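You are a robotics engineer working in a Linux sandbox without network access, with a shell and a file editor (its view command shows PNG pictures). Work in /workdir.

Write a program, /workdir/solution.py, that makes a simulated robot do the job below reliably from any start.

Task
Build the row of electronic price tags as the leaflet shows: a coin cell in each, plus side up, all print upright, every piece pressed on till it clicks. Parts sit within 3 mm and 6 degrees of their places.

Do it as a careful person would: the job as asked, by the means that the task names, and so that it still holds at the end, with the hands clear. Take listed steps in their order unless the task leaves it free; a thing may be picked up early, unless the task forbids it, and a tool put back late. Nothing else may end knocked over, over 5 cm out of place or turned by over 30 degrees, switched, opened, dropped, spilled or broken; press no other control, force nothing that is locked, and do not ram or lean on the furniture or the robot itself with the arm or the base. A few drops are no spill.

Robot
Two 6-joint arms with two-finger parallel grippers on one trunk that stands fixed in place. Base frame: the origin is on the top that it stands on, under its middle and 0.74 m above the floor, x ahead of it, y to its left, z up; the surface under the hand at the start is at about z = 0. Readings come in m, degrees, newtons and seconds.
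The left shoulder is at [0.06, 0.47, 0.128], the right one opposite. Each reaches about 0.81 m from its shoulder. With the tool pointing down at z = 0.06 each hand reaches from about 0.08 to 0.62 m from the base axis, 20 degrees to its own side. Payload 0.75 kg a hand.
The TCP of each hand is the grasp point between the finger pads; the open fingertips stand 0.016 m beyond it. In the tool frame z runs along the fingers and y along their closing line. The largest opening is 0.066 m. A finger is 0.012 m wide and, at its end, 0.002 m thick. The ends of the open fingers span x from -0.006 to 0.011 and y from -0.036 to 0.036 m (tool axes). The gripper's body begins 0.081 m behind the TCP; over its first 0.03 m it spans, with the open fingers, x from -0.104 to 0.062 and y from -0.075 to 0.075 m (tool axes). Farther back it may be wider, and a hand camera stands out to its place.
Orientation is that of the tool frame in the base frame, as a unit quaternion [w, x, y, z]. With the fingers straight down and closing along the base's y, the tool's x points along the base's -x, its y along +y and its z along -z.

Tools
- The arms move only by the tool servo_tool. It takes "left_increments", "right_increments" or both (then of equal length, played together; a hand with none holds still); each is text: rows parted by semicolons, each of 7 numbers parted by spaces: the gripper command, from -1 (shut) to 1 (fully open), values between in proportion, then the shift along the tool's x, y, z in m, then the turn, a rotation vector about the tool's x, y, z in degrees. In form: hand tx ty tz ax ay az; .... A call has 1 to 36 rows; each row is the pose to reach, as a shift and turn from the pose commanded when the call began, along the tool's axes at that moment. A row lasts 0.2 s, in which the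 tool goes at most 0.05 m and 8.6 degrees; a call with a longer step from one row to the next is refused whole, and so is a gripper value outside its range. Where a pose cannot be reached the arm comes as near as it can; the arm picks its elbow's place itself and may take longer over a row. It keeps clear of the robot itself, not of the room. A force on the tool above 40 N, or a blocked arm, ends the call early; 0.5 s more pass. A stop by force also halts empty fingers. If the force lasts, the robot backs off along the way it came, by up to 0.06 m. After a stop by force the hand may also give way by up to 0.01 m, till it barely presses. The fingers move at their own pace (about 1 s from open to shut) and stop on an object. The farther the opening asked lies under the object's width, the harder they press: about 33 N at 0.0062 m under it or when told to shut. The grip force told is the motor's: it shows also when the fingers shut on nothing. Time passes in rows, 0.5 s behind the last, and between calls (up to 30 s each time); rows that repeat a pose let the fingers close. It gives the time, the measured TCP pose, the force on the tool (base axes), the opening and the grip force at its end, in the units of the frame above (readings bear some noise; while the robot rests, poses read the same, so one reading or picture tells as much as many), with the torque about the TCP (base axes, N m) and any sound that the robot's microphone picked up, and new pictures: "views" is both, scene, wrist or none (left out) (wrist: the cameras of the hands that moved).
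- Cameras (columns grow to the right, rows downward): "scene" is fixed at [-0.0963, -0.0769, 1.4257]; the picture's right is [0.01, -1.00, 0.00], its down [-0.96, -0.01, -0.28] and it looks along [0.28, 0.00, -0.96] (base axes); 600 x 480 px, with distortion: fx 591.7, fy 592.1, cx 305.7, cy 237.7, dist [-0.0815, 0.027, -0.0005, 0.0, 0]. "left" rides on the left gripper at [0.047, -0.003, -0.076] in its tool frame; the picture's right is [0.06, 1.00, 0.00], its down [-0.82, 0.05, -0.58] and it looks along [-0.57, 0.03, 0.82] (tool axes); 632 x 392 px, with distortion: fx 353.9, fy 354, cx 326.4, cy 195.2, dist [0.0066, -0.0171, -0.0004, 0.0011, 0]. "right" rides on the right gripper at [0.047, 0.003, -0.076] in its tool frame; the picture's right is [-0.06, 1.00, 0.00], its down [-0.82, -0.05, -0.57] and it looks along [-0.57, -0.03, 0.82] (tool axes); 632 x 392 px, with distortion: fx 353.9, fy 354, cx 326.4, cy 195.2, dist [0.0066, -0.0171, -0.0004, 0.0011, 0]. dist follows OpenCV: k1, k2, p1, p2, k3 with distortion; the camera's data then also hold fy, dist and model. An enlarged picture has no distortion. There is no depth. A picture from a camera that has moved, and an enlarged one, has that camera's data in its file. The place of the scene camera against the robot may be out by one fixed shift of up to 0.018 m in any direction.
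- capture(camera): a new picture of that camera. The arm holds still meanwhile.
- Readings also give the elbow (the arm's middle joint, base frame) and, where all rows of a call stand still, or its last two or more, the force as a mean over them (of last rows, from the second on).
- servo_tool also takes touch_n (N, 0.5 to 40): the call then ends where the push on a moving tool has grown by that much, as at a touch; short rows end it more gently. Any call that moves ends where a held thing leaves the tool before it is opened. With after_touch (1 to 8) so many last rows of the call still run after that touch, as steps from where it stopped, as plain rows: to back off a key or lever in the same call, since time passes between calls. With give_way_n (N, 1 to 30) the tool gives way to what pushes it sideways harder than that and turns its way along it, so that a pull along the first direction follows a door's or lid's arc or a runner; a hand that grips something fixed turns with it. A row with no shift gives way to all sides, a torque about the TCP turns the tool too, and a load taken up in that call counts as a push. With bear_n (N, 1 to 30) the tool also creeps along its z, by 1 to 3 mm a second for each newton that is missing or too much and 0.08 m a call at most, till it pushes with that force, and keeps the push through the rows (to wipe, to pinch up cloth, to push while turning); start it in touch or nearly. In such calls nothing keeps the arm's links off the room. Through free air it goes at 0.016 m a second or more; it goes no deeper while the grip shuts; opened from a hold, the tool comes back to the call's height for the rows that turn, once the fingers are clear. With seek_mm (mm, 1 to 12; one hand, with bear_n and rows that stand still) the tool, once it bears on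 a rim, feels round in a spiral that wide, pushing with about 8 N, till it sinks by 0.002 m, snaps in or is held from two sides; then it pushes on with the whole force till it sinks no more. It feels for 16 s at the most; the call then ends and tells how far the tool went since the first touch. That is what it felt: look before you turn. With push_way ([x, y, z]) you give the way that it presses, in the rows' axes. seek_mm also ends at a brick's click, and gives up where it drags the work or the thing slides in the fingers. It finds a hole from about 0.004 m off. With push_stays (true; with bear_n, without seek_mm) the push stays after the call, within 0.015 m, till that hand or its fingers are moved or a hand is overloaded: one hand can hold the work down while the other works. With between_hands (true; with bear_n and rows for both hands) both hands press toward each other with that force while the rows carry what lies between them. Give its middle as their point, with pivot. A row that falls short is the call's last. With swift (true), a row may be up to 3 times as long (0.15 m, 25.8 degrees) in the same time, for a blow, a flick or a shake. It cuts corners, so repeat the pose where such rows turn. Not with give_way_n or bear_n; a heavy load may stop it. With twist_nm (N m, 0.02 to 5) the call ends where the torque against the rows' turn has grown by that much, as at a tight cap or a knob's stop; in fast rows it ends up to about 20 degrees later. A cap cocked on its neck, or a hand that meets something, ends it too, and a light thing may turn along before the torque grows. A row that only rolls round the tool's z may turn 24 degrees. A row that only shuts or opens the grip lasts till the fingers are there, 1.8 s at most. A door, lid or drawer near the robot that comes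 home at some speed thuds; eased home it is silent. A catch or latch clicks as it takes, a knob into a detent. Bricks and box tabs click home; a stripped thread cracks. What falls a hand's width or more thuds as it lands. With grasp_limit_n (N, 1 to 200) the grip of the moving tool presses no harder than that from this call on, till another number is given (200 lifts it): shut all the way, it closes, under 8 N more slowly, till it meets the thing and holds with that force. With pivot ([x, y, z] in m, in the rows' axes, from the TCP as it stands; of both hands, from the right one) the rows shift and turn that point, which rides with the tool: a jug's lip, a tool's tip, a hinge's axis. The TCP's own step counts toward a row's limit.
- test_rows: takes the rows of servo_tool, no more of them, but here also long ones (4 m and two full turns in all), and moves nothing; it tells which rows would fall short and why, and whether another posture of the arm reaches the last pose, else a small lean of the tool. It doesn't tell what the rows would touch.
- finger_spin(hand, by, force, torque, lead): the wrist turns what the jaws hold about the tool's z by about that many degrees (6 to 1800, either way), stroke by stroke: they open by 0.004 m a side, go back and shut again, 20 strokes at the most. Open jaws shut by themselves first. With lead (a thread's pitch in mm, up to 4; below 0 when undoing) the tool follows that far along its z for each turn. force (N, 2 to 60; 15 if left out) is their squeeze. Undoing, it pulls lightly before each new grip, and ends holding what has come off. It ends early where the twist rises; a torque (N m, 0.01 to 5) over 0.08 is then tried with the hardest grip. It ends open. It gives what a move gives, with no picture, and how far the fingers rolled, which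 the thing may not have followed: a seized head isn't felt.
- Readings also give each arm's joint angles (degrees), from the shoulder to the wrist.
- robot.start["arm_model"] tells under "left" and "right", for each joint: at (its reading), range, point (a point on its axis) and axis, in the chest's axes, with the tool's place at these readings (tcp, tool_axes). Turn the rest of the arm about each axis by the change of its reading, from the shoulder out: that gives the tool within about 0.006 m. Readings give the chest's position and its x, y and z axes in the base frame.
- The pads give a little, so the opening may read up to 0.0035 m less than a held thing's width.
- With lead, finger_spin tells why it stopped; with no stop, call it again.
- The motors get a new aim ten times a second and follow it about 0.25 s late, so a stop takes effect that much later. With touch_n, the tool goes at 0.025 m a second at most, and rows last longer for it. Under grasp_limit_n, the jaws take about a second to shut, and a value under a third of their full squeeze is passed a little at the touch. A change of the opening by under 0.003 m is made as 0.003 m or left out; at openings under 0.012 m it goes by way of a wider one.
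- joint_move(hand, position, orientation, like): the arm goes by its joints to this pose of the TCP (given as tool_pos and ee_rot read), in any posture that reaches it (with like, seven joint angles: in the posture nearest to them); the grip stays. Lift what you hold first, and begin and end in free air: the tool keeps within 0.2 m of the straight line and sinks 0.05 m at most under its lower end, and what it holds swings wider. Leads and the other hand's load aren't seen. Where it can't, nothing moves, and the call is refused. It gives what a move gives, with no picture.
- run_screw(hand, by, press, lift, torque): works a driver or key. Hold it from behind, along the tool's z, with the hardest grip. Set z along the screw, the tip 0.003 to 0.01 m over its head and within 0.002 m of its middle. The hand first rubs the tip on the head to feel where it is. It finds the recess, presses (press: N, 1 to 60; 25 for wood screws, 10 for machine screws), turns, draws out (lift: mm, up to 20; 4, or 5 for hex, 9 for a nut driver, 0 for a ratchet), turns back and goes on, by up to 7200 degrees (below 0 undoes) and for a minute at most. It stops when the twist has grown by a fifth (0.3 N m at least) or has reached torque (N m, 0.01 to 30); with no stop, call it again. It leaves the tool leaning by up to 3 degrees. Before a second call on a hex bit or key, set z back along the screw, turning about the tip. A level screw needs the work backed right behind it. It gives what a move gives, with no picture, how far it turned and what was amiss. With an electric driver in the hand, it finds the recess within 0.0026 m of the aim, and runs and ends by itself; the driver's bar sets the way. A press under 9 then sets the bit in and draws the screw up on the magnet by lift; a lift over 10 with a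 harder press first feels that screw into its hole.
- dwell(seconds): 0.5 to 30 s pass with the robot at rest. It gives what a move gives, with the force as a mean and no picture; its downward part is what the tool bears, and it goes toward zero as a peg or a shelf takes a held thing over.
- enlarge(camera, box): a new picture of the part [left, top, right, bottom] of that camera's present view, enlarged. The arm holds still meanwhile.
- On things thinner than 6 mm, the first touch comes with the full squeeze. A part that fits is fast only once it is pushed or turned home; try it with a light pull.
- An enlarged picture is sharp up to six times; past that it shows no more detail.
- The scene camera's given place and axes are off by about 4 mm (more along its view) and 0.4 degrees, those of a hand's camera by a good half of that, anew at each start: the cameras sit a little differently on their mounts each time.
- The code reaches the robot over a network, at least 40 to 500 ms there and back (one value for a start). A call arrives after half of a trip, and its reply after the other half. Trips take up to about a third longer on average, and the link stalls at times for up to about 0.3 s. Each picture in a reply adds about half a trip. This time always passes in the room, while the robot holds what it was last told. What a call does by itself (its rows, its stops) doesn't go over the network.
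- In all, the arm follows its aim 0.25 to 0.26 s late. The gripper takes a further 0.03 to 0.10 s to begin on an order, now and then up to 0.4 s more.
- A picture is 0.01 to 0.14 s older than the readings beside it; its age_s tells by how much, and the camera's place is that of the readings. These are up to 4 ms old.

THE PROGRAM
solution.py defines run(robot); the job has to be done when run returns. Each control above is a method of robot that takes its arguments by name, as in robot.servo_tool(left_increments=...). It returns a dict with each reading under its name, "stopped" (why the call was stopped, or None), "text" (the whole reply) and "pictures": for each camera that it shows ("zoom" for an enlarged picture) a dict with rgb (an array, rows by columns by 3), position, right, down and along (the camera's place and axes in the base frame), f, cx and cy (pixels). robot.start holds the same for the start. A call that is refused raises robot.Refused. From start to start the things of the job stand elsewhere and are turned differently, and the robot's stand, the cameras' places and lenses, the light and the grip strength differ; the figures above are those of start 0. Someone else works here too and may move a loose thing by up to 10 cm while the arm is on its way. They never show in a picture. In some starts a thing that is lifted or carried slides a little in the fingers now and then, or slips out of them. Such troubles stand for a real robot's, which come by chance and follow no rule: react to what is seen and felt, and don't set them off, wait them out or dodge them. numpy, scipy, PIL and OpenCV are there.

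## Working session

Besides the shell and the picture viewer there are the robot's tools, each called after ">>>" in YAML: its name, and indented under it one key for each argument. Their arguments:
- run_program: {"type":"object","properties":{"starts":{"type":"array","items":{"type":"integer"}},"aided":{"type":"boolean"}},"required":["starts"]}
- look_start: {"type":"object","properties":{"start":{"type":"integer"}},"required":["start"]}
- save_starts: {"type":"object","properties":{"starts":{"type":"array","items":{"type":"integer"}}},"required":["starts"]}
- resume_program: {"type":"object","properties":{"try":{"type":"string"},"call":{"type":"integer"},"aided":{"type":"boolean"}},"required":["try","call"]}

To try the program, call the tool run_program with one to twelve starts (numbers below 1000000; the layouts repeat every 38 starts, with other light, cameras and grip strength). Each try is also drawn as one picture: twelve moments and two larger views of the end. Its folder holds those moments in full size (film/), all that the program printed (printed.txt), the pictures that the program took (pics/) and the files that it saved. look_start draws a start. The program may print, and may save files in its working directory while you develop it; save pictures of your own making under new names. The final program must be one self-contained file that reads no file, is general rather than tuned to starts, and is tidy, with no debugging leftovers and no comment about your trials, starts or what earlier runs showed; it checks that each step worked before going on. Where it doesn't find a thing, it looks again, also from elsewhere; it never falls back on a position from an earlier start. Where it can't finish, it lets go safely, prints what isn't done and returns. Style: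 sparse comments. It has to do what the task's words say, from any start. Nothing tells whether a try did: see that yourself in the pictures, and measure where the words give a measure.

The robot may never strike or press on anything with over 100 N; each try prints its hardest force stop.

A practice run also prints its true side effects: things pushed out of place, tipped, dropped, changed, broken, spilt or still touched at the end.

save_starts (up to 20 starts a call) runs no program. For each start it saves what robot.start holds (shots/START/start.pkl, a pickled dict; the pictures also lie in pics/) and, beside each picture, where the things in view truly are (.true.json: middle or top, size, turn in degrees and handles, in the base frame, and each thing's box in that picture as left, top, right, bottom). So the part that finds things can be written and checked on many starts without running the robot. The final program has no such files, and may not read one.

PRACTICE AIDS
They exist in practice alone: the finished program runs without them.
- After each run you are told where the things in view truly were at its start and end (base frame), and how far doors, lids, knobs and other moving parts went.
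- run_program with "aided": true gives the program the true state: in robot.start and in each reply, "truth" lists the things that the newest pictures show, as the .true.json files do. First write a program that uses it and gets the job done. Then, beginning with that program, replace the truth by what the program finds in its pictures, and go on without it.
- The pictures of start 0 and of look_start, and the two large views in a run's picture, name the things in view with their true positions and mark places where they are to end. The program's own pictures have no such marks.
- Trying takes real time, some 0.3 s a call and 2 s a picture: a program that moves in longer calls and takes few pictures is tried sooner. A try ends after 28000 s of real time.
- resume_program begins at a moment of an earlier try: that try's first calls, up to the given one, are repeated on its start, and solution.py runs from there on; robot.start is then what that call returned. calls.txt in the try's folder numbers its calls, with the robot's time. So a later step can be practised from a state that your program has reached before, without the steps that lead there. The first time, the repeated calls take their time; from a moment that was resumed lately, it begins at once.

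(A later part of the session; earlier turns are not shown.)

```bash
cd /workdir; cat src/h_eyes.py
```

```text
# ---------------------------------------------------------------- keeping track of the things

TRAVEL = 0.05
PARTS = {"back": 4, "cell": 4, "flag": 1, "stop": 2, **{colour: 1 for colour in FRONTS}}
# Tool poses that show one arm's side of the table: bearing, reach, height, lean, roll.
SURVEY = np.array([(15, 0.34, 0.36, 30, -150), (45, 0.5, 0.36, 40, -150), (75, 0.42, 0.3, 15, -150), (60, 0.34, 0.3, 15, -150),
                   (35, 0.36, 0.3, 0, 0), (45, 0.34, 0.3, 15, 150), (15, 0.42, 0.36, 30, 150)])


def trace(*words):
    pass


class Scene:
    """Moves the arms about and looks."""

    def __init__(self, robot):
        self.robot, self.belief = robot, Belief()
        self.arms = [Arm(robot, hand, self.belief) for hand in ("left", "right")]
        self.room = Room([arm.link.shoulder for arm in self.arms])
        self.rail, self.stand = (Thing(self.belief, kind, np.eye(4), spread(1, 1, 1, 1)) for kind in ("rail", "stand"))
        self.things, self.lost, self.seated, self.active, self.surveys = [], [], [], None, 0

    def loose(self, kinds):
        return [thing for thing in self.things if thing.kind in kinds and thing.carrier is None]

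    def forget(self, thing):
        self.things = [other for other in self.things if other is not thing]

    def travel(self, arm, T):
        low = TRAVEL + 0.02 - arm.pose[2, 3]
        if low > 0.01:
            arm.straight(raised(arm.pose, low))
        arm.follow(self.room.route(arm, arm.link.inverse(raised(T, max(0, TRAVEL + 0.02 - T[2, 3])))))

    def rest(self, arm):
        self.travel(arm, pose(arm.link.shoulder * (1, 1, 0) + (0.22, 0, 0.25), ry(np.pi)))

    def use(self, arm):
        if self.active not in (None, arm):
            self.rest(self.active)
        self.active = arm
        if arm.astray:
            arm.sync(0.03 * (arm.pose[2, 3] < 0.12))

    def expected(self, arm, thing):
        G, H = thing.seen_from(arm)
        return G, H - adjoint(inv(G)) @ self.belief.rows((arm.index[12:], np.eye(6)))

    def news(self, arm, thing, fit):
        """What the fit tells the filter: slopes, residual and noise."""
        G, H = self.expected(arm, thing)
        # The fingers hide the ends of a short part, whose rounded edges then tell little of depth and tilt.
        doubt = 60 if thing is arm.held and thing.kind in ("flag", "stop") else 1
        return H, offset(G, fit.T) + fit.rest, fit.noise + doubt * fit.depth_noise

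    def measure(self, arm, view, thing, least):
        """Fits the thing where it is expected, then farther round, and learns from it."""
        G, H = self.expected(arm, thing)
        view.set_mount(arm.mount)
        to_tool, is_rail = inv(arm.pose), thing is self.rail
        others = [(other.shape, to_tool @ other.pose) for other in self.things if other is not thing and (
            other is arm.held or other.near(thing.pose[:3, 3], 0.06) or thing.near(other.pose[:3, 3], 0.04))]
        sure = 0.7 if is_rail else 0.8
        for wider, needed in (spread(0.7 + is_rail, 0.7, 0.7, 0.6), least), (spread(6, 1.5, 1.5, 3), sure):
            # Along the rail, like edges follow closely, and one is easily taken for the next.
            fit = max((Fit(view, thing.shape, G @ flat(x * MM, 0), 2 * self.belief.spread(H), wider, others)
                       for x in (0, -3.5, 3.5)[:1 + 2 * is_rail]), key=lambda fit: fit.quality)
            if fit.count < 30:
                trace("   lost", thing.kind, round(fit.quality, 2), fit.count)
                return False
            news = self.news(arm, thing, fit)
            surprise = self.belief.surprise(*news)
            trace("   see", thing.kind, round(fit.quality, 2), fit.count, news[1], round(surprise))
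            if fit.quality > max(needed, min(0.55 + 0.01 * surprise, sure)) and (surprise < 25 or self.has_slid(arm, thing, news)):
                self.belief.update(*news)
                if thing.carrier is None and thing.kind in PARTS:
                    thing.recognise(view, fit.T)
                    thing.settle()
                return True
        trace("   lost", thing.kind, round(fit.quality, 2), fit.count)
        return False

    def has_slid(self, arm, thing, news):
        """Allows for a slide in the fingers or on the table, if that explains the news."""
        before, miss = self.belief.P.copy(), news[1]
        slack = 3 * np.diag(miss ** 2) if thing is arm.held else spread(2 * norm(miss[:3]) / MM, 0, 0, 2 * miss[5] / DEG)
        self.belief.loosen(thing.index, slack + spread(1, 0.3, 0.3, 1))
        if self.belief.surprise(*news) < 20:
            return True
        self.belief.P = before
        return False

    def study(self, arm, view, things, reach, least):
        """Measures those things that are in view and this near; gives the ones found."""
        found = []
        for thing in things:
            P = apply(inv(arm.pose) @ thing.pose, thing.shape.points[::7])
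            shown = view.sees(view.project(P)) & (norm(P - arm.mount[:3, 3], axis=1) < reach)
            if shown.mean() > (0.05 if thing is self.rail else 0.4) and self.measure(arm, view, thing, least):
                found.append(thing)
        return found

    def look(self, arm, view=None):
        """Measures what the hand holds and what lies under it."""
        if arm.held:
            self.belief.loosen(arm.held.index, spread(0.3, 0.3, 0.5, 0.2))
            arm.held.centre()
        here = arm.pose[:3, 3]
        things = [thing for thing in self.things if thing.near(here, 0.065)]
        things.sort(key=lambda thing: (thing is not arm.held, thing is self.rail, norm(thing.pose[:3, 3] - here)))
        return self.study(arm, view or arm.view(), things, 0.25, 0.55)

    def lies_inside_row(self, kind, T):
        """Pieces of the fitted parts can look like a loose one, which would then reach into them."""
        P = apply(inv(self.rail.pose) @ T, grid(*(np.linspace(-0.4, 0.4, 30) * size for size in SHAPES[kind].size[:2])).reshape(-1, 3))
        return bool(self.seated) and (from_above(self.rail.shape, P * (1, 1, 0))[0] - P[:, 2]).max() > 0.0075

    def take_in(self, arm, view, kinds, fallen=None):
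        """Notes the loose parts that a view from high up shows."""
        seated = [(kind, self.rail.pose @ pose(at)) for kind, at in self.seated]
        # An empty holder looks much like a cell.
        seated += [("cell", T @ flat(RING_X * MM, 0)) for kind, T in seated if kind == "back"]
        for kind, fit in sorted(detect(view, arm.pose, kinds, seated, fallen), key=lambda found: -found[1].merit):
            T = arm.pose @ fit.T
            if self.lies_inside_row(kind, T):
                continue
            twins = [thing for thing in self.loose(family(kind)) if thing.near(T[:3, 3], 0.06)]
            for twin in twins:
                if twin.pose[:3, 0] @ T[:3, 0] < 0:
                    twin.turn_round()
            surprise, thing = min(((self.belief.surprise(*self.news(arm, twin, fit)), twin) for twin in twins), key=first, default=(np.inf, None))
            if surprise > 30:
                height, tilt = (7, 15) if fit.anyhow or kind == "cell" else (1, 5)
                thing = Thing(self.belief, kind, flat(*T[:2, 3], height * MM, yaw_of(T)), spread(100, height + 1.5, tilt, 30))
                if self.belief.surprise(*self.news(arm, thing, fit)) < 30:
                    self.things.append(thing)
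            trace("   found", kind, T[:3, 3].round(3), round(fit.merit, 2), round(surprise, 1), thing in self.things)
            if thing in self.things:
                self.belief.update(*self.news(arm, thing, fit))
                thing.merit += fit.merit - 1
                thing.recognise(view, fit.T)
            for twin in twins + [thing]:
                twin.settle()

    def weed(self):
        """Of loose parts that overlap, keeps the best attested."""
        kept = []
        for thing in sorted(self.loose(PARTS), key=lambda t: -t.merit):
            rivals = [other for other in kept if other.kind != "cell" or thing.kind == "cell"]
            if any(other.near(thing.pose[:3, 3], 0.008) or thing.near(other.pose[:3, 3], 0.008) for other in rivals):
                self.forget(thing)
            else:
                kept.append(thing)

    def survey(self, kinds):
        """Looks the whole table over, each time from other places."""
        shots, fallen = [], next((thing.pose[:3, 3] for thing in self.lost[::-1] if thing.kind in kinds), None)
        for arm in self.arms[::-1 if self.active is self.arms[1] else 1]:
            self.use(arm)
            arm.grip = 1.0
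            for row in SURVEY:
                bearing, reach, height, lean, roll = row + RNG.uniform(-1, 1, 5) * (10, 0.03, 0, 6, 12) * (self.surveys > 0)
                R = rz(-arm.side * bearing * DEG)
                T = pose(arm.link.shoulder * (1, 1, 0) + R @ (reach, 0, height), R @ ry(np.pi - lean * DEG) @ rz(-arm.side * roll * DEG))
                if self.surveys == 0 or self.room.ease(arm, T) > -1:
                    self.travel(arm, T)
                    shots.append((arm, arm.reply, arm.view()))
                    self.take_in(arm, shots[-1][2], kinds, fallen)
        self.surveys += 1
        self.weed()
        self.map_out(shots)

    def map_out(self, shots):
        """Joins the views to a plan, which shows the rail, the stand and the free room."""
        present = [(arm, arm.reply) for arm in self.arms]
        best = np.zeros((len(MAP_X), len(MAP_Y)))
        image, wood = np.zeros((*best.shape, 3), np.float32), best > 0
        for arm, reply, view in shots:
            arm.note(reply)
            plan, near = plan_view(view, arm.pose, 0.006)
            nearer = near > best
            image[nearer], wood[nearer], best[nearer] = plan[nearer], grounds(plan, near > 0)[0][nearer], near[nearer]
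        posts = [flat(x * MM, 0, STAND_TOP * MM) for x in CELL_X]
        all_mat = np.where(wood[..., None], COLOUR["mat"], image), np.zeros_like(wood)
        for thing, load, plan in (self.rail, [], all_mat), (self.stand, [(SHAPES["cell"], post) for post in posts], (image, wood)):
            group = {thing.kind: [(thing.shape, np.eye(4))] + load}
            for score, _, T in [] if thing in self.things else matches(*plan, best > 0, group, np.arange(0, np.pi, 3 * DEG), 0.4)[:1]:
                trace("   located", thing.kind, T[:3, 3].round(3), round(score, 2))
                thing.reset(raised(T @ HALF_TURN if T[1, 0] > 0 else T, 0.0015), spread(8, 2, 1.5, 2))
                cells = [Thing(self.belief, "cell", post, spread(1, 0.3, 1, 4), thing) for post in posts if thing is self.stand]
                for cell in cells:
                    cell.hand_over(None, 0)
                    cell.merit = 1.0
                known, self.things, sightings = self.things, self.things + [thing] + cells, 0
                for arm, reply, view in shots:
                    arm.note(reply)
                    sightings += len(self.study(arm, view, [thing], 0.55, 0.7))
                if not sightings:
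                    self.things = known
        for arm, reply in present:
            arm.note(reply)
        self.room.learn(wood, self.things)

    def lookouts(self, arm, point):
        """Easy tool poses from which the camera is aimed at the point, each from another side."""
        sides = []
        for distance in (0.17, 0.17, 0.17, 0.26, 0.38, 0.38):
            poses = []
            for yaw, lean in product(np.arange(12) * 30 * DEG, (0, 15, 30)):
                T = pose(R=rz(yaw) @ ry(np.pi + lean * DEG))
                T[:3, 3] = point - apply(T @ arm.mount, EZ * distance)
                likeness_to_last = max((side @ T[:3, 1] for side in sides[-2:]), default=0)
                poses.append((self.room.ease(arm, T) - likeness_to_last + lean / 100 + 0.3 * RNG.random(), T))
            T = max(poses, key=first)[1]
            if self.room.ease(arm, T) > -2:
                sides.append(T[:3, 1])
                yield T

    def lose(self, arm, thing):
        """Forgets a part that isn't where it was thought to be, and looks for it round there."""
        trace("LOSE", thing.kind, thing.pose[:3, 3].round(3))
        self.forget(thing)
        self.lost.append(thing)
        self.search(arm, family(thing.kind), thing.pose[:3, 3] * (1, 1, 0))

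    def search(self, arm, kinds, point):
        known = len(self.loose(kinds))
        for T in [None, *self.lookouts(arm, point)]:
            if T is not None:
                self.travel(arm, T)
                arm.set_gap(OPEN)
            self.take_in(arm, arm.view(), kinds, point)
            self.weed()
            if len(self.loose(kinds)) > known:
                break
```

```bash
cd /workdir; sed -n 1,330p src/i_job.py
```

```text
# ---------------------------------------------------------------- the job

# Per kind, in mm: the fingertips' height over the part's bottom; the part's height over its seat
# when it rests in the seat's mouth and when it rests on the rim; the seat's play.
HANDLING = {"back": (6, 1, 3, 0.9), "cell": (1.9, 0, 2.6, 0.75), "flag": (8, 1, 3, 0.9), "stop": (8, 1, 3, 0.9),
            **{colour: (5.3, 1, 2, 0.9) for colour in FRONTS}}
# The leaflet's steps: each part's kind, and its seat along and above the rail in mm.
STEPS = ([("back", x, RAIL_FLOOR) for x in TAG_X],
         [("cell", x + RING_X, RAIL_FLOOR + CELL_SEAT) for x in TAG_X],
         [(kind, x, RAIL_FLOOR + FRONT_SEAT) for kind, x in zip(FRONTS, TAG_X)],
         [("flag", 0, RAIL_FLOOR)],
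         [("stop", x, RAIL_FLOOR) for x in STOP_X])
MAX_SETBACKS, MAX_SURVEYS = 24, 5
DRAG = 0.05


class GiveUp(Exception):
    pass


def seat_of(place):
    return flat(place[1] * MM, 0, place[2] * MM)


def leaning(angle):
    """The tool's pose with its fingertips at the origin."""
    return pose(R=ry(np.pi + angle * DEG)) @ pose(-TIP)


def grasps(kind, rough=False):
    """Tool poses in the part's frame, each with its drawback; rough ones only serve to shift a part."""
    long, is_cell = SHAPES[kind].size[0] > 0.05, kind == "cell"
    leans = (0, 10, -10, 20, -20) + (35, -35) * (rough and not is_cell)
    if is_cell:
        turns, shifts = range(0, 180, 30) if rough else (90, 60, 120), (0,)
    elif long:
        turns, shifts = (0,), (-6, -22, 22) if rough else (-6,)
    else:
        turns, shifts = (0, 90) if rough else (0,), (0,)
    for turn, half, lean, shift in product(turns, (0, np.pi), leans, shifts):
        height = HANDLING[kind][0] + 0.04 * abs(lean)
        G = flat(0, 0, height * MM, half) @ flat(shift * MM, 0, 0, turn * DEG) @ leaning(lean)
        yield G, abs(lean) / (20 if is_cell else 50) + 0.15 * (shift != shifts[0]) + 0.15 * (turn != turns[0])


def widths(thing, G):
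    """The part's width between the pads in this grasp, and the opening for it."""
    width = thing.shape.size[int(abs(G[1, 1]) > 0.5)]
    return width, width + (0.011 if thing.kind == "cell" else 0.016)


def lowest_tip(arm, G):
    """The lowest corner of the fingertips in the frame of a part that lies at G in the tool frame."""
    return min(apply(inv(G), np.vstack(finger_outlines(arm.gap))), key=lambda p: p[2])


class SeatGuess:
    """Where the seat truly lies, counted from where the camera puts it."""

    def __init__(self, kind):
        self.mouth, self.rim, self.play = np.array(HANDLING[kind][1:]) * MM
        self.points = RNG.standard_t(4, size=(2000, 3)) * (0.7, 0.45, 0.45) * MM
        self.weights = np.full(len(self.points), 1 / len(self.points))
        self.inside, self.doubt = self.weights, 0.02

    def fits(self, at, slack):
        return special.expit((self.play - np.abs(at[:2] - self.points[:, :2])) / slack).prod(1)

    def best(self):
        nearby = grid(*[np.linspace(-2.5, 2.5, 21) * MM] * 2).reshape(-1, 3)
        return max(nearby, key=lambda at: self.weights @ self.fits(at, 0.3 * MM))[:2]

    def rests_at(self, at):
        """The chance that a part which has come to rest here is in the seat, not on its rim."""
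        z = at[2] - self.points[:, 2]
        sunk, on_rim = (np.exp(-0.5 * (np.maximum(d, 0) / (0.5 * MM)) ** 2) + self.doubt for d in (z - self.mouth, self.rim - z))
        fits = self.fits(at, 0.15 * MM)
        self.inside, outside = self.weights * fits * sunk, self.weights * (1 - fits) * on_rim
        total = self.inside.sum() + outside.sum()
        self.inside, self.weights = self.inside / total, (self.inside + outside) / total
        return self.inside.sum()

    def refused(self):
        self.weights = self.weights - 0.85 * self.inside
        self.weights /= self.weights.sum()
        self.doubt *= 3


class Job(Scene):
    def __init__(self, robot):
        super().__init__(robot)
        self.todo = [list(step) for step in STEPS]
        self.failed, self.doubted, self.target, self.stray_cell = [], [], None, False

    # ---- planning

    def ease(self, arm, T):
        failures = sum(norm(T[:3, 3] - U[:3, 3]) < 0.015 and np.sum(T[:3, :3] * U[:3, :3]) > 2.9 for U in self.failed)
        # Over the rail, the camera sees more of it when it faces the rail's middle.
        blind = self.rail.near(T[:3, 3], 0.01) * np.clip(4 * T[:3, 0] @ (self.rail.pose - T)[:3, 3], 0, 0.5)
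        return min(self.room.ease(arm, T), self.room.ease(arm, raised(T, TRAVEL))) - 0.7 * failures - blind

    def hindrance(self, thing, G):
        """Grows with how far the open fingertips would reach into the table or into other things."""
        half = widths(thing, G)[1] / 2
        tips = apply(thing.pose @ G, TIP + grid((-0.005, 0.005), (-half - 0.003, -half, half, half + 0.003)).reshape(-1, 3))
        depth = min(0, thing.pose[2, 3]) - tips[:, 2].min()
        for other in self.things:
            if other is not thing and other.near(thing.pose[:3, 3], 0.06):
                P = apply(inv(other.pose), tips)
                depth = max(depth, (from_above(other.shape, P * (1, 1, 0))[0] - P[:, 2]).max())
        return np.clip(depth / MM, 0, 3)

    def picks(self, thing, rough=False):
        """(score, arm, grasp) for each way to take the part up."""
        ways = [(G, cost * rough + self.hindrance(thing, G)) for G, cost in grasps(thing.kind, rough)]
        misses = max(0, sum(lost.kind == thing.kind and norm((lost.pose - thing.pose)[:2, 3]) < 0.012 for lost in self.lost) - 1)
        return [(self.ease(arm, thing.pose @ G) - cost - 0.8 * misses, arm, G) for arm in self.arms for G, cost in ways]

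    def puts(self, kind, seat):
        return [(self.ease(arm, self.rail.pose @ seat @ G) - 2 * cost, arm, G) for arm in self.arms for G, cost in grasps(kind)]

    def crowding(self, thing):
        """A function that tells how short of bare table the part would be at a spot."""
        bare = self.room.bare.copy()
        for other in self.things:
            if other is not thing:
                paint(bare, other, 0)
        space = ndimage.distance_transform_edt(bare) * MAP_STEP
        reach = thing.shape.size[0] / 2 - 0.008
        ends = np.array([(-reach, 0, 0), (reach, 0, 0), (0, 0.02, 0), (0, -0.02, 0)])
        return lambda spot: max(0, 0.04 - space[cells_of(apply(spot, ends))].min())

    def drags(self, thing):
        """(score, arm, tool pose in the part's frame, shift) for each way to draw the part to where it can be taken."""
        crowding, rough = self.crowding(thing), list(grasps(thing.kind, rough=True))
        for bearing in np.arange(12) * 30 * DEG:
            shift = thing.pose[:3, :3] @ rz(bearing)[:, 0] * (DRAG, DRAG, 0)
            spot = pose(shift) @ thing.pose
            onward = max(self.ease(arm, spot @ G) - cost for arm in self.arms for G, cost in rough) - 30 * crowding(spot)
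            for x, turn, lean in product(np.array([0, -0.22, 0.22]) * thing.shape.size[0], (0, np.pi), (0, 20, -20, 35, -35, 50, -50)):
                height = from_above(thing.shape, np.array([[x, 0, 0]]))[0][0] + 0.005 * np.sin(abs(lean) * DEG)
                G = flat(x, 0, height, bearing + turn) @ leaning(lean)
                for arm in self.arms:
                    ease = min(self.ease(arm, T @ G) for T in (thing.pose, spot))
                    yield ease + onward - abs(lean) / 100 - 10 * abs(x), arm, G, shift

    def relay(self, thing, picks, puts):
        """(score, arm, grasp, spot): a bare spot to shift the part to, from which one of puts can take it."""
        picks, puts = (sorted(ways, key=first, reverse=True)[:8] for ways in (picks, puts))
        picks, puts = ([way for way in ways if way[0] > ways[0][0] - 0.7] for ways in (picks, puts))
        crowding, spots = self.crowding(thing), []
        for x, y, _ in grid(np.arange(0.06, 0.46, 0.02), np.arange(-0.5, 0.5, 0.02)).reshape(-1, 3):
            spans = [min(norm(way[1].link.shoulder[:2] - (x, y)) for way in ways) for ways in (picks, puts)]
            for yaw in np.arange(6) * np.pi / 6 if 0.22 < min(spans) and max(spans) < 0.62 and np.hypot(x, y) > 0.12 else ():
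                cost = 100 * crowding(flat(x, y, 0, yaw)) + 8 * max(0, max(spans) - 0.5) + norm(thing.pose[:2, 3] - (x, y)) / 2
                spots.append((-cost, x, y, yaw))
        best = (-np.inf, None, None, None)
        for merit, x, y, yaw in sorted(spots, reverse=True)[:200]:
            if merit + picks[0][0] + puts[0][0] < best[0] + 0.05:
                break
            for spot in flat(x, y, 0, yaw), flat(x, y, 0, yaw + np.pi):
                there, onward = (max(((score + self.ease(arm, spot @ G), arm, G) for score, arm, G in ways), key=first) for ways in (picks, puts))
                best = max(best, (merit + there[0] + onward[0], *there[1:], spot), key=first)
        return best

    # ---- handling

    def feel_ground(self, arm, thing, G):
        """Touches what the part lies on with the open fingertips, to learn where they end; True if that is far off."""
        ground = (STAND_PLATE - STAND_TOP) * MM * (thing.pose[2, 3] > 0.008)
        arm.touching = True
        arm.straight(raised(thing.pose @ G, ground - (HANDLING[thing.kind][0] + 1) * MM), step=0.004)
        arm.push(arm.q, -4 * EZ)
        if thing not in self.look(arm):
            return False
        seen, H = thing.seen_from(arm)
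        x, y, z = lowest_tip(arm, seen)
        trace("FELT", arm.hand, thing.kind, round((z - ground) / MM, 1), (arm.mount[:3, 3] / MM).round(1))
        if abs(ground - z) > 9 * MM:
            return False
        far_off = abs(ground - z) > 2.5 * MM
        self.belief.loosen(arm.index[14:15], far_off * (ground - z) ** 2)
        self.belief.update(-np.array([[0, 0, 1, y, -x, 0]]) @ H, np.array([ground - z]), (0.5 * MM) ** 2)
        arm.touches += 1
        return far_off

    def has_plain_ground(self, thing):
        """Whether the part lies level on one of the stand's posts, or on the table far from the rail and the stand."""
        at = thing.pose[:3, 3]
        if self.stand in self.things and self.stand.near(at, 0.03):
            local = apply(inv(self.stand.pose), at) / MM
            return thing.kind == "cell" and min(norm(local - (x, 0, STAND_TOP)) for x in CELL_X) < 4
        return at[2] < 0.008 and tilt_of(thing.pose) < 5 * DEG and not self.rail.near(at, 0.06)

    def approach(self, arm, T, opening):
        self.target = T
        self.use(arm)
        arm.grip = grip_for(opening)
        self.travel(arm, raised(T, TRAVEL))

    def rise(self, arm, T):
        """Leaves what the hand has touched. The rail may be dragged along as the arm's strain eases."""
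        if self.rail.near(arm.pose[:3, 3], 0.01):
            self.belief.loosen(self.rail.index, spread(1.5, 0.3, 0.3, 0.5))
        arm.straight(T, step=0.007)
        arm.touching = False

    def confirm(self, arm, thing):
        if thing not in self.look(arm):
            self.lose(arm, thing)
            raise Mishap("a part wasn't where it had been seen")

    def drag(self, arm, thing, G, shift):
        """Draws the part over the table under the shut fingertips, and finds it anew."""
        self.approach(arm, thing.pose @ G, OPEN)
        self.confirm(arm, thing)
        self.target = thing.pose @ G
        arm.straight(raised(self.target, 0.02), step=0.005, grip=-1.0)
        arm.touching = True
        arm.straight(raised(self.target, -0.004), step=0.004)
        arm.straight(raised(pose(shift) @ self.target, -0.004), step=0.004)
        thing.T = pose(shift) @ thing.T
        self.rise(arm, raised(arm.pose, 0.03))
        self.failed.append(self.target)
        self.lose(arm, thing)

    def pick(self, arm, thing, G):
        kind, (width, opening) = thing.kind, widths(thing, G)
        G = raised(G, min(self.hindrance(thing, G) * MM, 0.2 * thing.shape.size[2]))
        self.approach(arm, thing.pose @ G, opening)
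        to_feel = arm.touches < 3 or kind == "cell"
        for step in range(9):
            self.confirm(arm, thing)
            miss = apply(arm.pose, TIP) - apply(thing.pose @ G, TIP)
            turned = norm(offset(arm.pose, thing.pose @ G)[3:])
            trace("pick miss", thing.kind, (miss / MM).round(1), round(turned / DEG))
            if thing.kind != kind or turned > 60 * DEG or self.room.ease(arm, thing.pose @ G) < -5:
                raise Mishap("a part lies otherwise than it seemed")
            aside, above = norm(miss[:2]), miss[2]
            if abs(above) < (0.04 * thing.shape.size[2] + (0.2 + 0.1 * step) * MM) and aside < 2.2 * MM:
                break
            self.target = thing.pose @ G
            if aside > 0.005 or above > 0.03:
                arm.straight(raised(self.target, TRAVEL if aside > 0.035 else 0.02), step=0.008)
                continue
            if to_feel and self.has_plain_ground(thing):
                for _ in range(3):
                    if not self.feel_ground(arm, thing, G):
                        break
            # The joints' friction is foreseeable only on a way that leads down for some length.
            if arm.touching or above < 0.005:
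                arm.straight(raised(thing.pose @ G, 0.01))
            to_feel = arm.touching = False
            arm.straight(thing.pose @ G, step=0.003)
        else:
            raise Mishap("the hand didn't get to its grasp")
        arm.set_gap(0)
        trace("shut", arm.gap)
        if not width - 4 * MM < arm.gap < width + MM:
            arm.set_gap(opening)
            self.lose(arm, thing)
            raise Mishap("a grasp missed")
        thing.hand_over(arm, spread(1.5, 0.5, 1.5, 7 if kind == "cell" else 2))
        arm.held, arm.held_width, arm.clicks = thing, width, 0
        arm.straight(raised(arm.pose, 0.035))
        self.look(arm)
        trace("held", offset(inv(G), thing.T))

    def release(self, arm):
        arm.set_gap(arm.gap + (0.006 if arm.held_width < 0.03 else 0.012))
        self.rise(arm, raised(arm.pose, 0.02))

    def put_down(self, arm, spot):
        thing, self.target = arm.held, spot @ inv(arm.held.T)
        self.travel(arm, raised(self.target, TRAVEL))
        self.look(arm)
        arm.straight(raised(spot @ inv(thing.T), 0.008), step=0.01)
        arm.touching = True
        arm.straight(raised(spot @ inv(thing.T), -0.0015), step=0.003)
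        thing.hand_over(None, spread(0.7, 1, 1.5, 1.5))
        arm.held = None
        self.release(arm)
        self.look(arm)

    def press(self, arm, hardest):
        """Pushes ever harder until there is a click."""
        q = arm.q
        for force in range(15, hardest + 1, 5):
            steady = arm.push(q, -force * self.rail.pose[:3, 2])
            trace("push", force, arm.reply.get(arm.hand + "_mean force"), arm.clicks, offset(arm.link.forward(q), arm.link.forward(arm.q)))
            if arm.clicks > 0 or not steady:
                break
        arm.push(q, -2 * EZ)
        self.belief.loosen(self.rail.index, spread(1.0, 0.2, 0.2, 0.3))
        self.belief.loosen(arm.held.index, spread(0.3, 0.5, 1, 0.2))

    def misfit(self, arm, thing, seat):
        """Looks, and tells how the part lies against its seat."""
        found = self.look(arm)
        miss = offset(self.rail.pose @ seat, thing.pose)
        trace("  miss", thing.kind, miss, thing in found, self.rail in found, TRUTH(arm, thing, self.rail, seat))
        return miss

    def lose_rail(self):
        self.forget(self.rail)
        raise Mishap("the rail wasn't where it had been seen")

    def inspect(self, arm, place, above):
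        """Looks at a seat from beside the pose above it. A cell's must be empty; a front's must have its cell in place."""
        is_front = place[0] in FRONTS
        holder = ("cell", place[1] + RING_X * is_front, RAIL_FLOOR + CELL_SEAT)
        back = min(0, apply(inv(above) @ self.rail.pose, seat_of(holder)[:3, 3])[0] - 0.012) * is_front
        sides = [raised(above, up) @ pose((back, side * y, 0)) for y, up in ((0.043, 0), (0.055, 0.012)) for side in (1, -1)]
        sides.sort(key=lambda T: 10 * T[2, 3] - self.room.ease(arm, T))
        shifts = []
        for T in sides[:1] + [T for T in sides[1:] if self.room.ease(arm, T) > -2]:
            self.travel(arm, T)
            view = arm.view()
            if self.rail not in self.look(arm, view):
                continue
            if not is_front and place != holder:
                return
            shift = cell_shift(view, inv(arm.pose) @ self.rail.pose @ seat_of(holder))
            shifts.append(shift)
            trace("CHECK", shift if shift is None else (shift / MM).round(1))
            if is_front == (shift is not None) and (shift is None or norm(shift) < 1.8 * MM):
                return
```

```bash
cd /workdir; sed -n 331,605p src/i_job.py
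```

```text
        if not shifts:
            self.lose_rail()
        if self.doubted.count(holder) < 1 + 3 * any(shift is not None for shift in shifts):
            self.doubted.append(holder)
            self.todo[:0] = [[holder]] * is_front
            self.stray_cell = True
            raise Mishap("a cell has moved in its tag" if is_front else "a tag isn't empty")

    def lower(self, arm, place, seat):
        """Sets the held part down, each time where its seat most likely is; True once it is in."""
        thing, presses, guess = arm.held, 0, SeatGuess(arm.held.kind)
        drops_in, aim, drift = thing.kind == "cell", np.zeros(2), np.zeros(2)
        self.target = self.rail.pose @ seat @ inv(thing.T)

        def goal(height):
            T = self.rail.pose @ seat @ flat(*aim - drift, height) @ inv(thing.T)
            if norm(offset(self.target, T)[3:]) > (25 if drops_in else 15) * DEG:
                raise Mishap("the part sits askew in the fingers")
            return T

        self.inspect(arm, place, goal(0.04))
        arm.straight(goal(0.025))
        self.look(arm)
        for attempt in range(12):
            arm.straight(goal(guess.rim + 0.004), step=0.005)
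            trace("hover", (aim / MM).round(1), (drift / MM).round(1))
            miss = self.misfit(arm, thing, seat)
            if presses and lowest_tip(arm, thing.T)[2] < guess.rim + 0.3 * MM:
                raise Mishap("the fingers have slid down the part")
            if norm(miss[:2] - aim + drift) + abs(miss[5]) * thing.shape.size[0] / 2 * (not drops_in) < 2.5 * MM or attempt % 3 == 2:
                arm.touching = True
                arm.straight(goal(0), step=0.002)
                arm.push(arm.q, -4 * EZ)
                self.belief.loosen(self.rail.index, spread(1.0, 0.1, 0.1, 0.15))
                miss = self.misfit(arm, thing, seat)
                if drops_in:  # the fingertips land on the holder's rim before the cell is right in
                    guess.mouth = np.clip(guess.rim - lowest_tip(arm, thing.T)[2], 0, 1.5 * MM)
                chance = guess.rests_at(miss)
                drift += 0.55 * np.clip(miss[:2] - aim, -2 * MM, 2 * MM)
                trace("down", attempt, round(chance, 2))
                centred = norm(miss[:2]) < (0.3 + 0.15 * attempt) * MM
                if drops_in and miss[2] < guess.rim + MM and (centred or chance > 0.6 - 0.04 * attempt):
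                    return True
                if not drops_in and arm.clicks <= 0 and chance > 0.3 - 0.02 * attempt:
                    presses += 1
                    self.press(arm, 30 if presses < 3 else 38)
                    guess.refused()
                    if arm.clicks <= 0 and thing.kind in FRONTS:
                        self.rise(arm, goal(0.016))
                        self.inspect(arm, place, goal(0.04))
                if arm.clicks > 0 or presses == 5:
                    break
                aim = guess.best()
            self.rise(arm, goal(0.016))
        return arm.clicks > 0

    def insert(self, arm, place, seat):
        thing = arm.held
        try:
            home = self.lower(arm, place, seat)
        except Mishap:
            home = arm.clicks > 0
            if not home:
                raise
        if not home:
            self.stray_cell = thing.kind == "cell"
            raise Mishap(f"a {thing.kind} part didn't go home")
        thing.hand_over(None, spread(1, 1, 4, 5))
        arm.held = None
        if thing.kind != "cell":
            self.forget(thing)
            self.enter(place)
        self.release(arm)
        if thing.kind == "cell":
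            self.follow_up(arm, thing)
        trace("PUT", thing.kind, TRUTH(arm, thing, self.rail, seat))

    def wipe_cell(self, arm, seat, shift, force):
        """Draws a cell off its holder's rim under the shut fingertips."""
        way, turned = -shift / norm(shift), arm.pose[:3, :3]
        above, start, end, clear = (pose(apply(self.rail.pose @ seat, (*at, height)), turned) @ pose(-TIP) for at, height in (
            (shift, 0.02), (shift, 0.004), (way * MM, 0.004), ((0, 0), 0.03)))
        arm.set_gap(0)
        arm.straight(above, step=0.005)
        arm.touching = True
        arm.straight(start, step=0.003)
        arm.push(arm.joints_for(end), self.rail.pose[:3, :3] @ (*way * force, -force))
        arm.push(arm.q, 0 * EZ)
        self.rise(arm, clear)

    def settle_cell(self, arm):
        """Gets a cell that lies in an open tag under the hand into its holder; False if none shows."""
        moves = [0.02, -0.04]
        for attempt in range(12):
            arm.set_gap(OPEN)
            view = arm.view()
            places = self.todo[0] if self.rail in self.look(arm, view) else []
            holders = [(place, inv(arm.pose) @ self.rail.pose @ seat_of(place)) for place in places if place[0] == "cell"]
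            shifts = [(place, cell_shift(view, G)) for place, G in holders if norm(G[:2, 3]) < 0.07]
            place, shift = next((found for found in shifts if found[1] is not None), (None, None))
            trace("SIGN", place and (shift / MM).round(1))
            if place is None and moves:
                arm.straight(raised(arm.pose, 0.008) @ pose(EY * moves.pop(0)))
                continue
            if not places:
                self.stray_cell = True
                self.lose_rail()
            if place is None:
                return False
            for twin in self.loose(["cell"]):
                if twin.near(apply(self.rail.pose @ seat_of(place), (*shift, 0)), 0.008):
                    self.forget(twin)
            if norm(shift) < min(1.3 + 0.05 * attempt, 1.7) * MM:
                self.enter(place)
                return True
            self.wipe_cell(arm, seat_of(place), shift, min(3.2 + 0.5 * attempt, 6))
        self.stray_cell = True
        raise Mishap("a cell won't lie right in its holder")

    def follow_up(self, arm, thing):
        """Looks where a part that has left the hand lies."""
        if thing.kind == "cell" and self.rail.near(thing.pose[:3, 3], 0.01):
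            self.forget(thing)
            if self.settle_cell(arm):
                return
            self.things.append(thing)
        if thing not in self.look(arm):
            self.lose(arm, thing)

    def search_tags(self):
        """Looks into the open tags for a stray cell; True if one is in its holder now."""
        self.stray_cell = False
        for place in self.todo[0]:
            _, arm, G = max(self.puts("cell", seat_of(place)), key=first)
            self.approach(arm, self.rail.pose @ seat_of(place) @ G, OPEN)
            if self.settle_cell(arm):
                return True
        return False

    def search_again(self, kinds):
        """Looks once more, with either hand, where such parts were lost; True if one shows."""
        known = len(self.loose(kinds))
        for lost, arm in product(self.lost[::-1], self.arms):
            if lost.kind in kinds and arm not in lost.seekers and norm((lost.pose[:3, 3] - arm.link.shoulder)[:2]) < 0.65:
                lost.seekers.append(arm)
                self.use(arm)
                self.search(arm, kinds, lost.pose[:3, 3] * (1, 1, 0))
                if len(self.loose(kinds)) > known:
                    return True
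        return False

    def uncover(self, kinds):
        """Shifts a loose part that a lost one may lean on or lie under; False if there is none."""
        pairs = [(norm((thing.pose - lost.pose)[:2, 3]), thing) for thing in self.loose(PARTS) for lost in self.lost
                 if lost.kind in kinds and thing.kind != "cell" and not thing.shifts]
        distance, thing = min(pairs, key=first, default=(np.inf, None))
        if distance > 0.11:
            return False
        trace("UNCOVER", thing.kind)
        thing.shifts += 1
        point, picks = thing.pose[:3, 3], self.picks(thing, rough=True)
        score, arm, G, spot = self.relay(thing, picks, picks)
        if score > -6:
            self.pick(arm, thing, G)
            self.put_down(arm, spot)
            self.search(arm, kinds, point)
        return True

    def enter(self, place):
        """From now on the part counts as a piece of the rail."""
        trace("SEATED", place[0])
        self.seated.append((place[0], seat_of(place)[:3, 3]))
        self.rail.shape = self.rail.shape.with_part(*self.seated[-1])
        self.todo[0].remove(place)

    def recover(self):
        """Takes the arm off what it met and empties its hand."""
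        arm, thing, slipped = self.active, self.active.held, self.active.slipped
        if slipped:
            arm.held = None
            thing.hand_over(None, spread(2, 2, 4, 4))
        if arm.touching and not arm.astray:
            self.rise(arm, raised(arm.pose, 0.02))
        self.use(arm)
        if slipped:
            arm.set_gap(OPEN)
            self.follow_up(arm, thing)
        elif thing:
            holding = [(0, arm, inv(thing.T))]
            self.put_down(arm, self.relay(thing, holding, holding)[3])

    # ---- the order of work

    def plans(self):
        """(score, arm, grasp, part, place, seat) for each way to take a part to an open place in one go."""
        for place in self.todo[0]:
            kind = place[0]
            wanted = sum(other[0] == kind for other in self.todo[0])
            for seat in [seat_of(place), seat_of(place) @ HALF_TURN][:1 + (kind == "stop")]:
                puts = self.puts(kind, seat)
                for thing in sorted(self.loose([kind]), key=lambda thing: -thing.merit)[:wanted]:
                    for pick, (score, arm, G) in zip(self.picks(thing), puts):
                        yield pick[0] + score, arm, G, thing, place, seat

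    def advance(self):
        """Brings the easiest part to its place or nearer to it; looks again if none is known."""
        plans, kind = list(self.plans()), self.todo[0][0][0]
        if (self.stray_cell or not plans) and kind == "cell" and self.rail in self.things and self.search_tags():
            return
        if not plans and (self.search_again(family(kind)) or self.uncover(family(kind))):
            return
        if not plans or self.rail not in self.things:
            if self.surveys == MAX_SURVEYS:
                raise GiveUp("a part or the rail can't be found")
            return self.survey(family(kind) if self.surveys else [kind for kind in PARTS if kind != "cell"])
        score, arm, G, thing, place, seat = max(plans, key=lambda plan: plan[0] + 0.3 * (plan[1] is self.active))
        trace("PLAN", thing.kind, thing.pose[:3, 3].round(3), seat[0, 3], arm.hand, round(score, 2))
        spot = None
        if score < -2:
            picks = self.picks(thing, rough=True)
            if max(picks, key=first)[0] < -2:
                drag = max(self.drags(thing), key=first)
                trace("DRAG", round(drag[0], 2), drag[1].hand, round(180 - tilt_of(drag[2]) / DEG), drag[3].round(3))
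                if drag[0] > max(-6, max(picks, key=first)[0] - 0.5):
                    return self.drag(drag[1], thing, *drag[2:])
            shift = self.relay(thing, picks, self.puts(thing.kind, seat))
            trace("RELAY", round(shift[0], 2), shift[1] and shift[1].hand, shift[1] and shift[3][:3, 3])
            if shift[0] > score + 0.5 + 0.7 * thing.shifts:
                score, arm, G, spot = shift
                thing.shifts += 1
        if score < -8:
            self.forget(thing)
            raise Mishap(f"a {thing.kind} part is out of reach")
        self.pick(arm, thing, G)
        if spot is None:
            self.insert(arm, place, seat)
        else:
            self.put_down(arm, spot)

    def build(self):
        self.use(self.arms[1])
        self.use(self.arms[0])
        setbacks = 0
        for _ in range(120):
            try:
                self.recover()
                self.todo = [step for step in self.todo if step]
                if not self.todo:
                    return
                self.advance()
            except (Mishap, self.robot.Refused) as mishap:
                trace("MISHAP", mishap)
                setbacks += 1
                self.failed += [] if self.target is None else [self.target]
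                if setbacks == MAX_SETBACKS:
                    raise GiveUp(f"too many steps failed; the last: {mishap}")
        raise GiveUp("the work doesn't get on")

    def withdraw(self):
        """Leaves the hand empty and clear of the work."""
        for _ in range(3):
            try:
                self.recover()
                return self.rest(self.active)
            except (Mishap, self.robot.Refused) as mishap:
                print("Couldn't withdraw:", mishap)


def run(robot):
    job = Job(robot)
    try:
        job.build()
    except (GiveUp, Mishap, robot.Refused) as reason:
        print(f"Stopped: {reason}. Not fitted:", ", ".join(kind for step in job.todo for kind, _, _ in step))
    job.withdraw()
```

```bash
cd /workdir/runs; ls; ls 033* | head -40; cat ../dev/log.py ../dev/rec.py ../dev/t46.py ../dev/pw.py ../dev/build.sh
```

```text
004_start1
005_start1
006_start1
007_start1
008_start1
009_start0
009_start12
009_start13
009_start17
009_start19
009_start2
009_start25
009_start3
009_start31
009_start34
009_start5
009_start9
010_start0
011_start0
012_start0
013_start0
014_start0
014_start1
014_start13
014_start16
014_start31
014_start5
015_start0
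015_start13
015_start31
015_start5
016_start0
017_start0
018_start10
018_start20
018_start24
018_start7
019_start0
020_start0
020_start24
021_start0
021_start24
022_start1
022_start10
022_start24
022_start7
023_start10
023_start20
023_start22
023_start31
023_start5
023_start7
024_start0
024_start24
025_start1
025_start24
026_start19
026_start20
026_start22
026_start3
026_start34
026_start7
027_start11
027_start12
027_start13
027_start19
027_start20
027_start22
028_start14
028_start15
028_start16
028_start17
028_start18
028_start2
028_start21
028_start23
028_start4
028_start6
028_start8
028_start9
029_start25
029_start26
029_start27
029_start28
029_start29
029_start30
030_start23
030_start25
030_start27
030_start29
030_start30
030_start32
030_start33
030_start35
030_start36
030_start37
031_start39
031_start43
031_start45
031_start48
031_start62
031_start65
032_start45
033_start114
033_start115
033_start116
033_start117
033_start118
033_start119
033_start120
033_start121
033_start122
033_start123
033_start124
033_start125
033_start114:
calls.txt
film
film.png
log.txt
pics
printed.txt
rec00.pkl
solution.py

033_start115:
calls.txt
film
film.png
log.txt
pics
printed.txt
rec00.pkl
solution.py

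033_start116:
calls.txt
film
film.png
log.txt
pics
printed.txt
rec00.pkl
solution.py

033_start117:
calls.txt
film
film.png
log.txt
pics
printed.txt
rec00.pkl
solution.py



KIND={'tag rail':'rail','coin cell':'cell','end stop':'stop','tag back':'back','sale flag':'flag','noodle sauce tag front':'orange','pickled greens tag front':'green','stock powder tag front':'red','table salt tag front':'black','cell stand':'stand'}
def trueT(t): return flat(t['centre'][0],t['centre'][1],t['foot_top_z'][0],t['yaw']*DEG)
np.set_printoptions(suppress=True,linewidth=200)
LOG=open('log.txt','w');CALLS=[0,0,0];LAST=[]
def trace(*a):
    if str(a[0]).startswith("     try") and a[4]<.75:return
    a=[np.r_[x[:3]/MM,x[3:]/DEG].round(1) if isinstance(x,np.ndarray) and x.shape==(6,) else x for x in a]
    print('%4d %4.0f p%d'%tuple(CALLS),*a,file=LOG,flush=True)
def _near(tr,t):
    c=[x for x in tr if KIND.get(x['name'])==t.kind]
    return min(c,key=lambda x:norm(np.array(x['centre'])-t.pose[:3,3])) if c else None
def TRUTH(arm,thing,base,seat):
    tr=LAST;a,b=_near(tr,thing),_near(tr,base)
    if not(a and b):return ''
    B=trueT(b)
    if abs(wrap(yaw_of(B)-yaw_of(base.pose)))>2:B=B@HALF_TURN
    d=apply(inv(B@seat),[*a['centre'][:2],a['foot_top_z'][0]])/MM
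    return 'true %.1f %.1f %.0f yaw %.0f tilt %d'%(*d,wrap((a['yaw']*DEG-yaw_of(B@seat))*2)/2/DEG,a['tilt'])


import pickle as _pk
class _Rec:
    def __init__(s,robot):
        s._r=robot;s.start=robot.start;s.Refused=robot.Refused;s._n=0;s._f=None;s._put('start',{},robot.start)
    def _put(s,name,k,r):
        r=dict(r);CALLS[0]+=name!='start';CALLS[1]=r.get('time_s',CALLS[1])
        if r.get('pictures'):
            CALLS[2]+=name!='start'
            r['pictures']={c:{**p,'rgb':cv2.imencode('.jpg',p['rgb'],[cv2.IMWRITE_JPEG_QUALITY,97,cv2.IMWRITE_JPEG_SAMPLING_FACTOR,cv2.IMWRITE_JPEG_SAMPLING_FACTOR_444])[1]} for c,p in r['pictures'].items()}
        s.note(name,k,r)
        if 'truth' in r:LAST[:]=r['truth']
        odd=[l for l in r.get('text','').splitlines() if not l.startswith(('left_','right_','chest','time','left joints','right joints','truth','stops so far'))]
        if name!='start' and(odd or r.get('stopped')) and(name!='capture' or 'heard' in r['text']):trace('!!',name,r.get('stopped'),' / '.join(odd)[:400])
    def note(s,name,k,r=None):
        if s._f is None or s._f.tell()>30e6:
            s._f=open('rec%02d.pkl'%s._n,'wb');s._n+=1
        _pk.dump((name,k,r),s._f);s._f.flush()
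    def __getattr__(s,name):
        def f(**k):
            r=getattr(s._r,name)(**k);s._put(name,k,r);return r
        return f
_view=Arm.view
def _v(a):
    v=_view(a);NOTE('state',dict(hand=a.hand,pose=a.pose,mount=a.mount,gap=a.gap,things=[(m.kind,m.pose,m.carrier is a,False,id(m)) for m in a.belief.members if isinstance(m,Thing)]));return v
Arm.view=_v
_run=run
def run(robot):
    global NOTE
    r=_Rec(robot);NOTE=r.note
    _run(r)
"""detect on views with a fallen point: t46.py DIR:n:kind:x:y ..."""
import lib
from lib import *
C={}
def tr(*a):
    if VERB:print(*a)
lib.trace=tr
VERB=os.environ.get('V')
ims=[]
for a in sys.argv[1:]:
    d,n,kind,x,y=a.split(':');n=int(n)
    if d not in C:C[d]={s['n']:s for s in steps('/workdir/runs/'+d)}
    S=C[d]
    while 'state' not in S[n]:n+=1
    s=S[n];st=s['state'];v=View(pic(s['r'],st['hand']),st['mount'],st['gap'])
    t=time.time();rail=[T for k,T,*_ in st['things'] if k=='rail'][0];seated=[('back',rail@flat(x*MM,0,.004)) for x in TAG_X]*(kind=='cell');seated+=[('cell',T@flat(-.012,0)) for k,T in seated];F=detect(v,st['pose'],family(kind),seated,np.array([float(x),float(y),0]))
    print(d,n,'%.1fs'%(time.time()-t),'truth',[(np.round(t['centre'],3),t['tilt']) for t in s['r'].get('truth',[]) if KIND.get(t['name'])==kind and t['tilt']>3])
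    for k,f in F:
        T=st['pose']@f.T;print('    ',k,T[:3,3].round(3),'tilt %.0f q %.2f merit %.2f'%(tilt_of(T)/DEG,f.quality,f.merit))
    im=overlay(v,[f for k,f in F],1);cv2.putText(im,d+':%d'%n,(5,380),0,.6,(255,255,255),2);ims.append(im)
mont(ims,3,'/workdir/dev/m.png',0.8)
"""whole views: pw.py DIR:n ... (r = raw)"""
from lib import *
ims=[];C={}
for a in sys.argv[1:]:
    d,n=a.split(':');raw=n.endswith('r');n=int(n.rstrip('r'))
    if d not in C:C[d]={s['n']:s for s in steps('/workdir/runs/'+d)}
    S=C[d]
    while 'state' not in S[n]:n+=1
    im=draw(S[n],not raw);cv2.putText(im,d,(65,im.shape[0]-8),0,.6,(255,255,255),2);ims.append(im)
mont(ims,3,'/workdir/dev/m.png',0.8)
#!/bin/bash
# build.sh [extra dev files]: concatenates src into solution.py
cd /workdir; cat src/[a-z]_*.py "$@" > solution.py; python3 -m py_compile solution.py && wc -l solution.py
```

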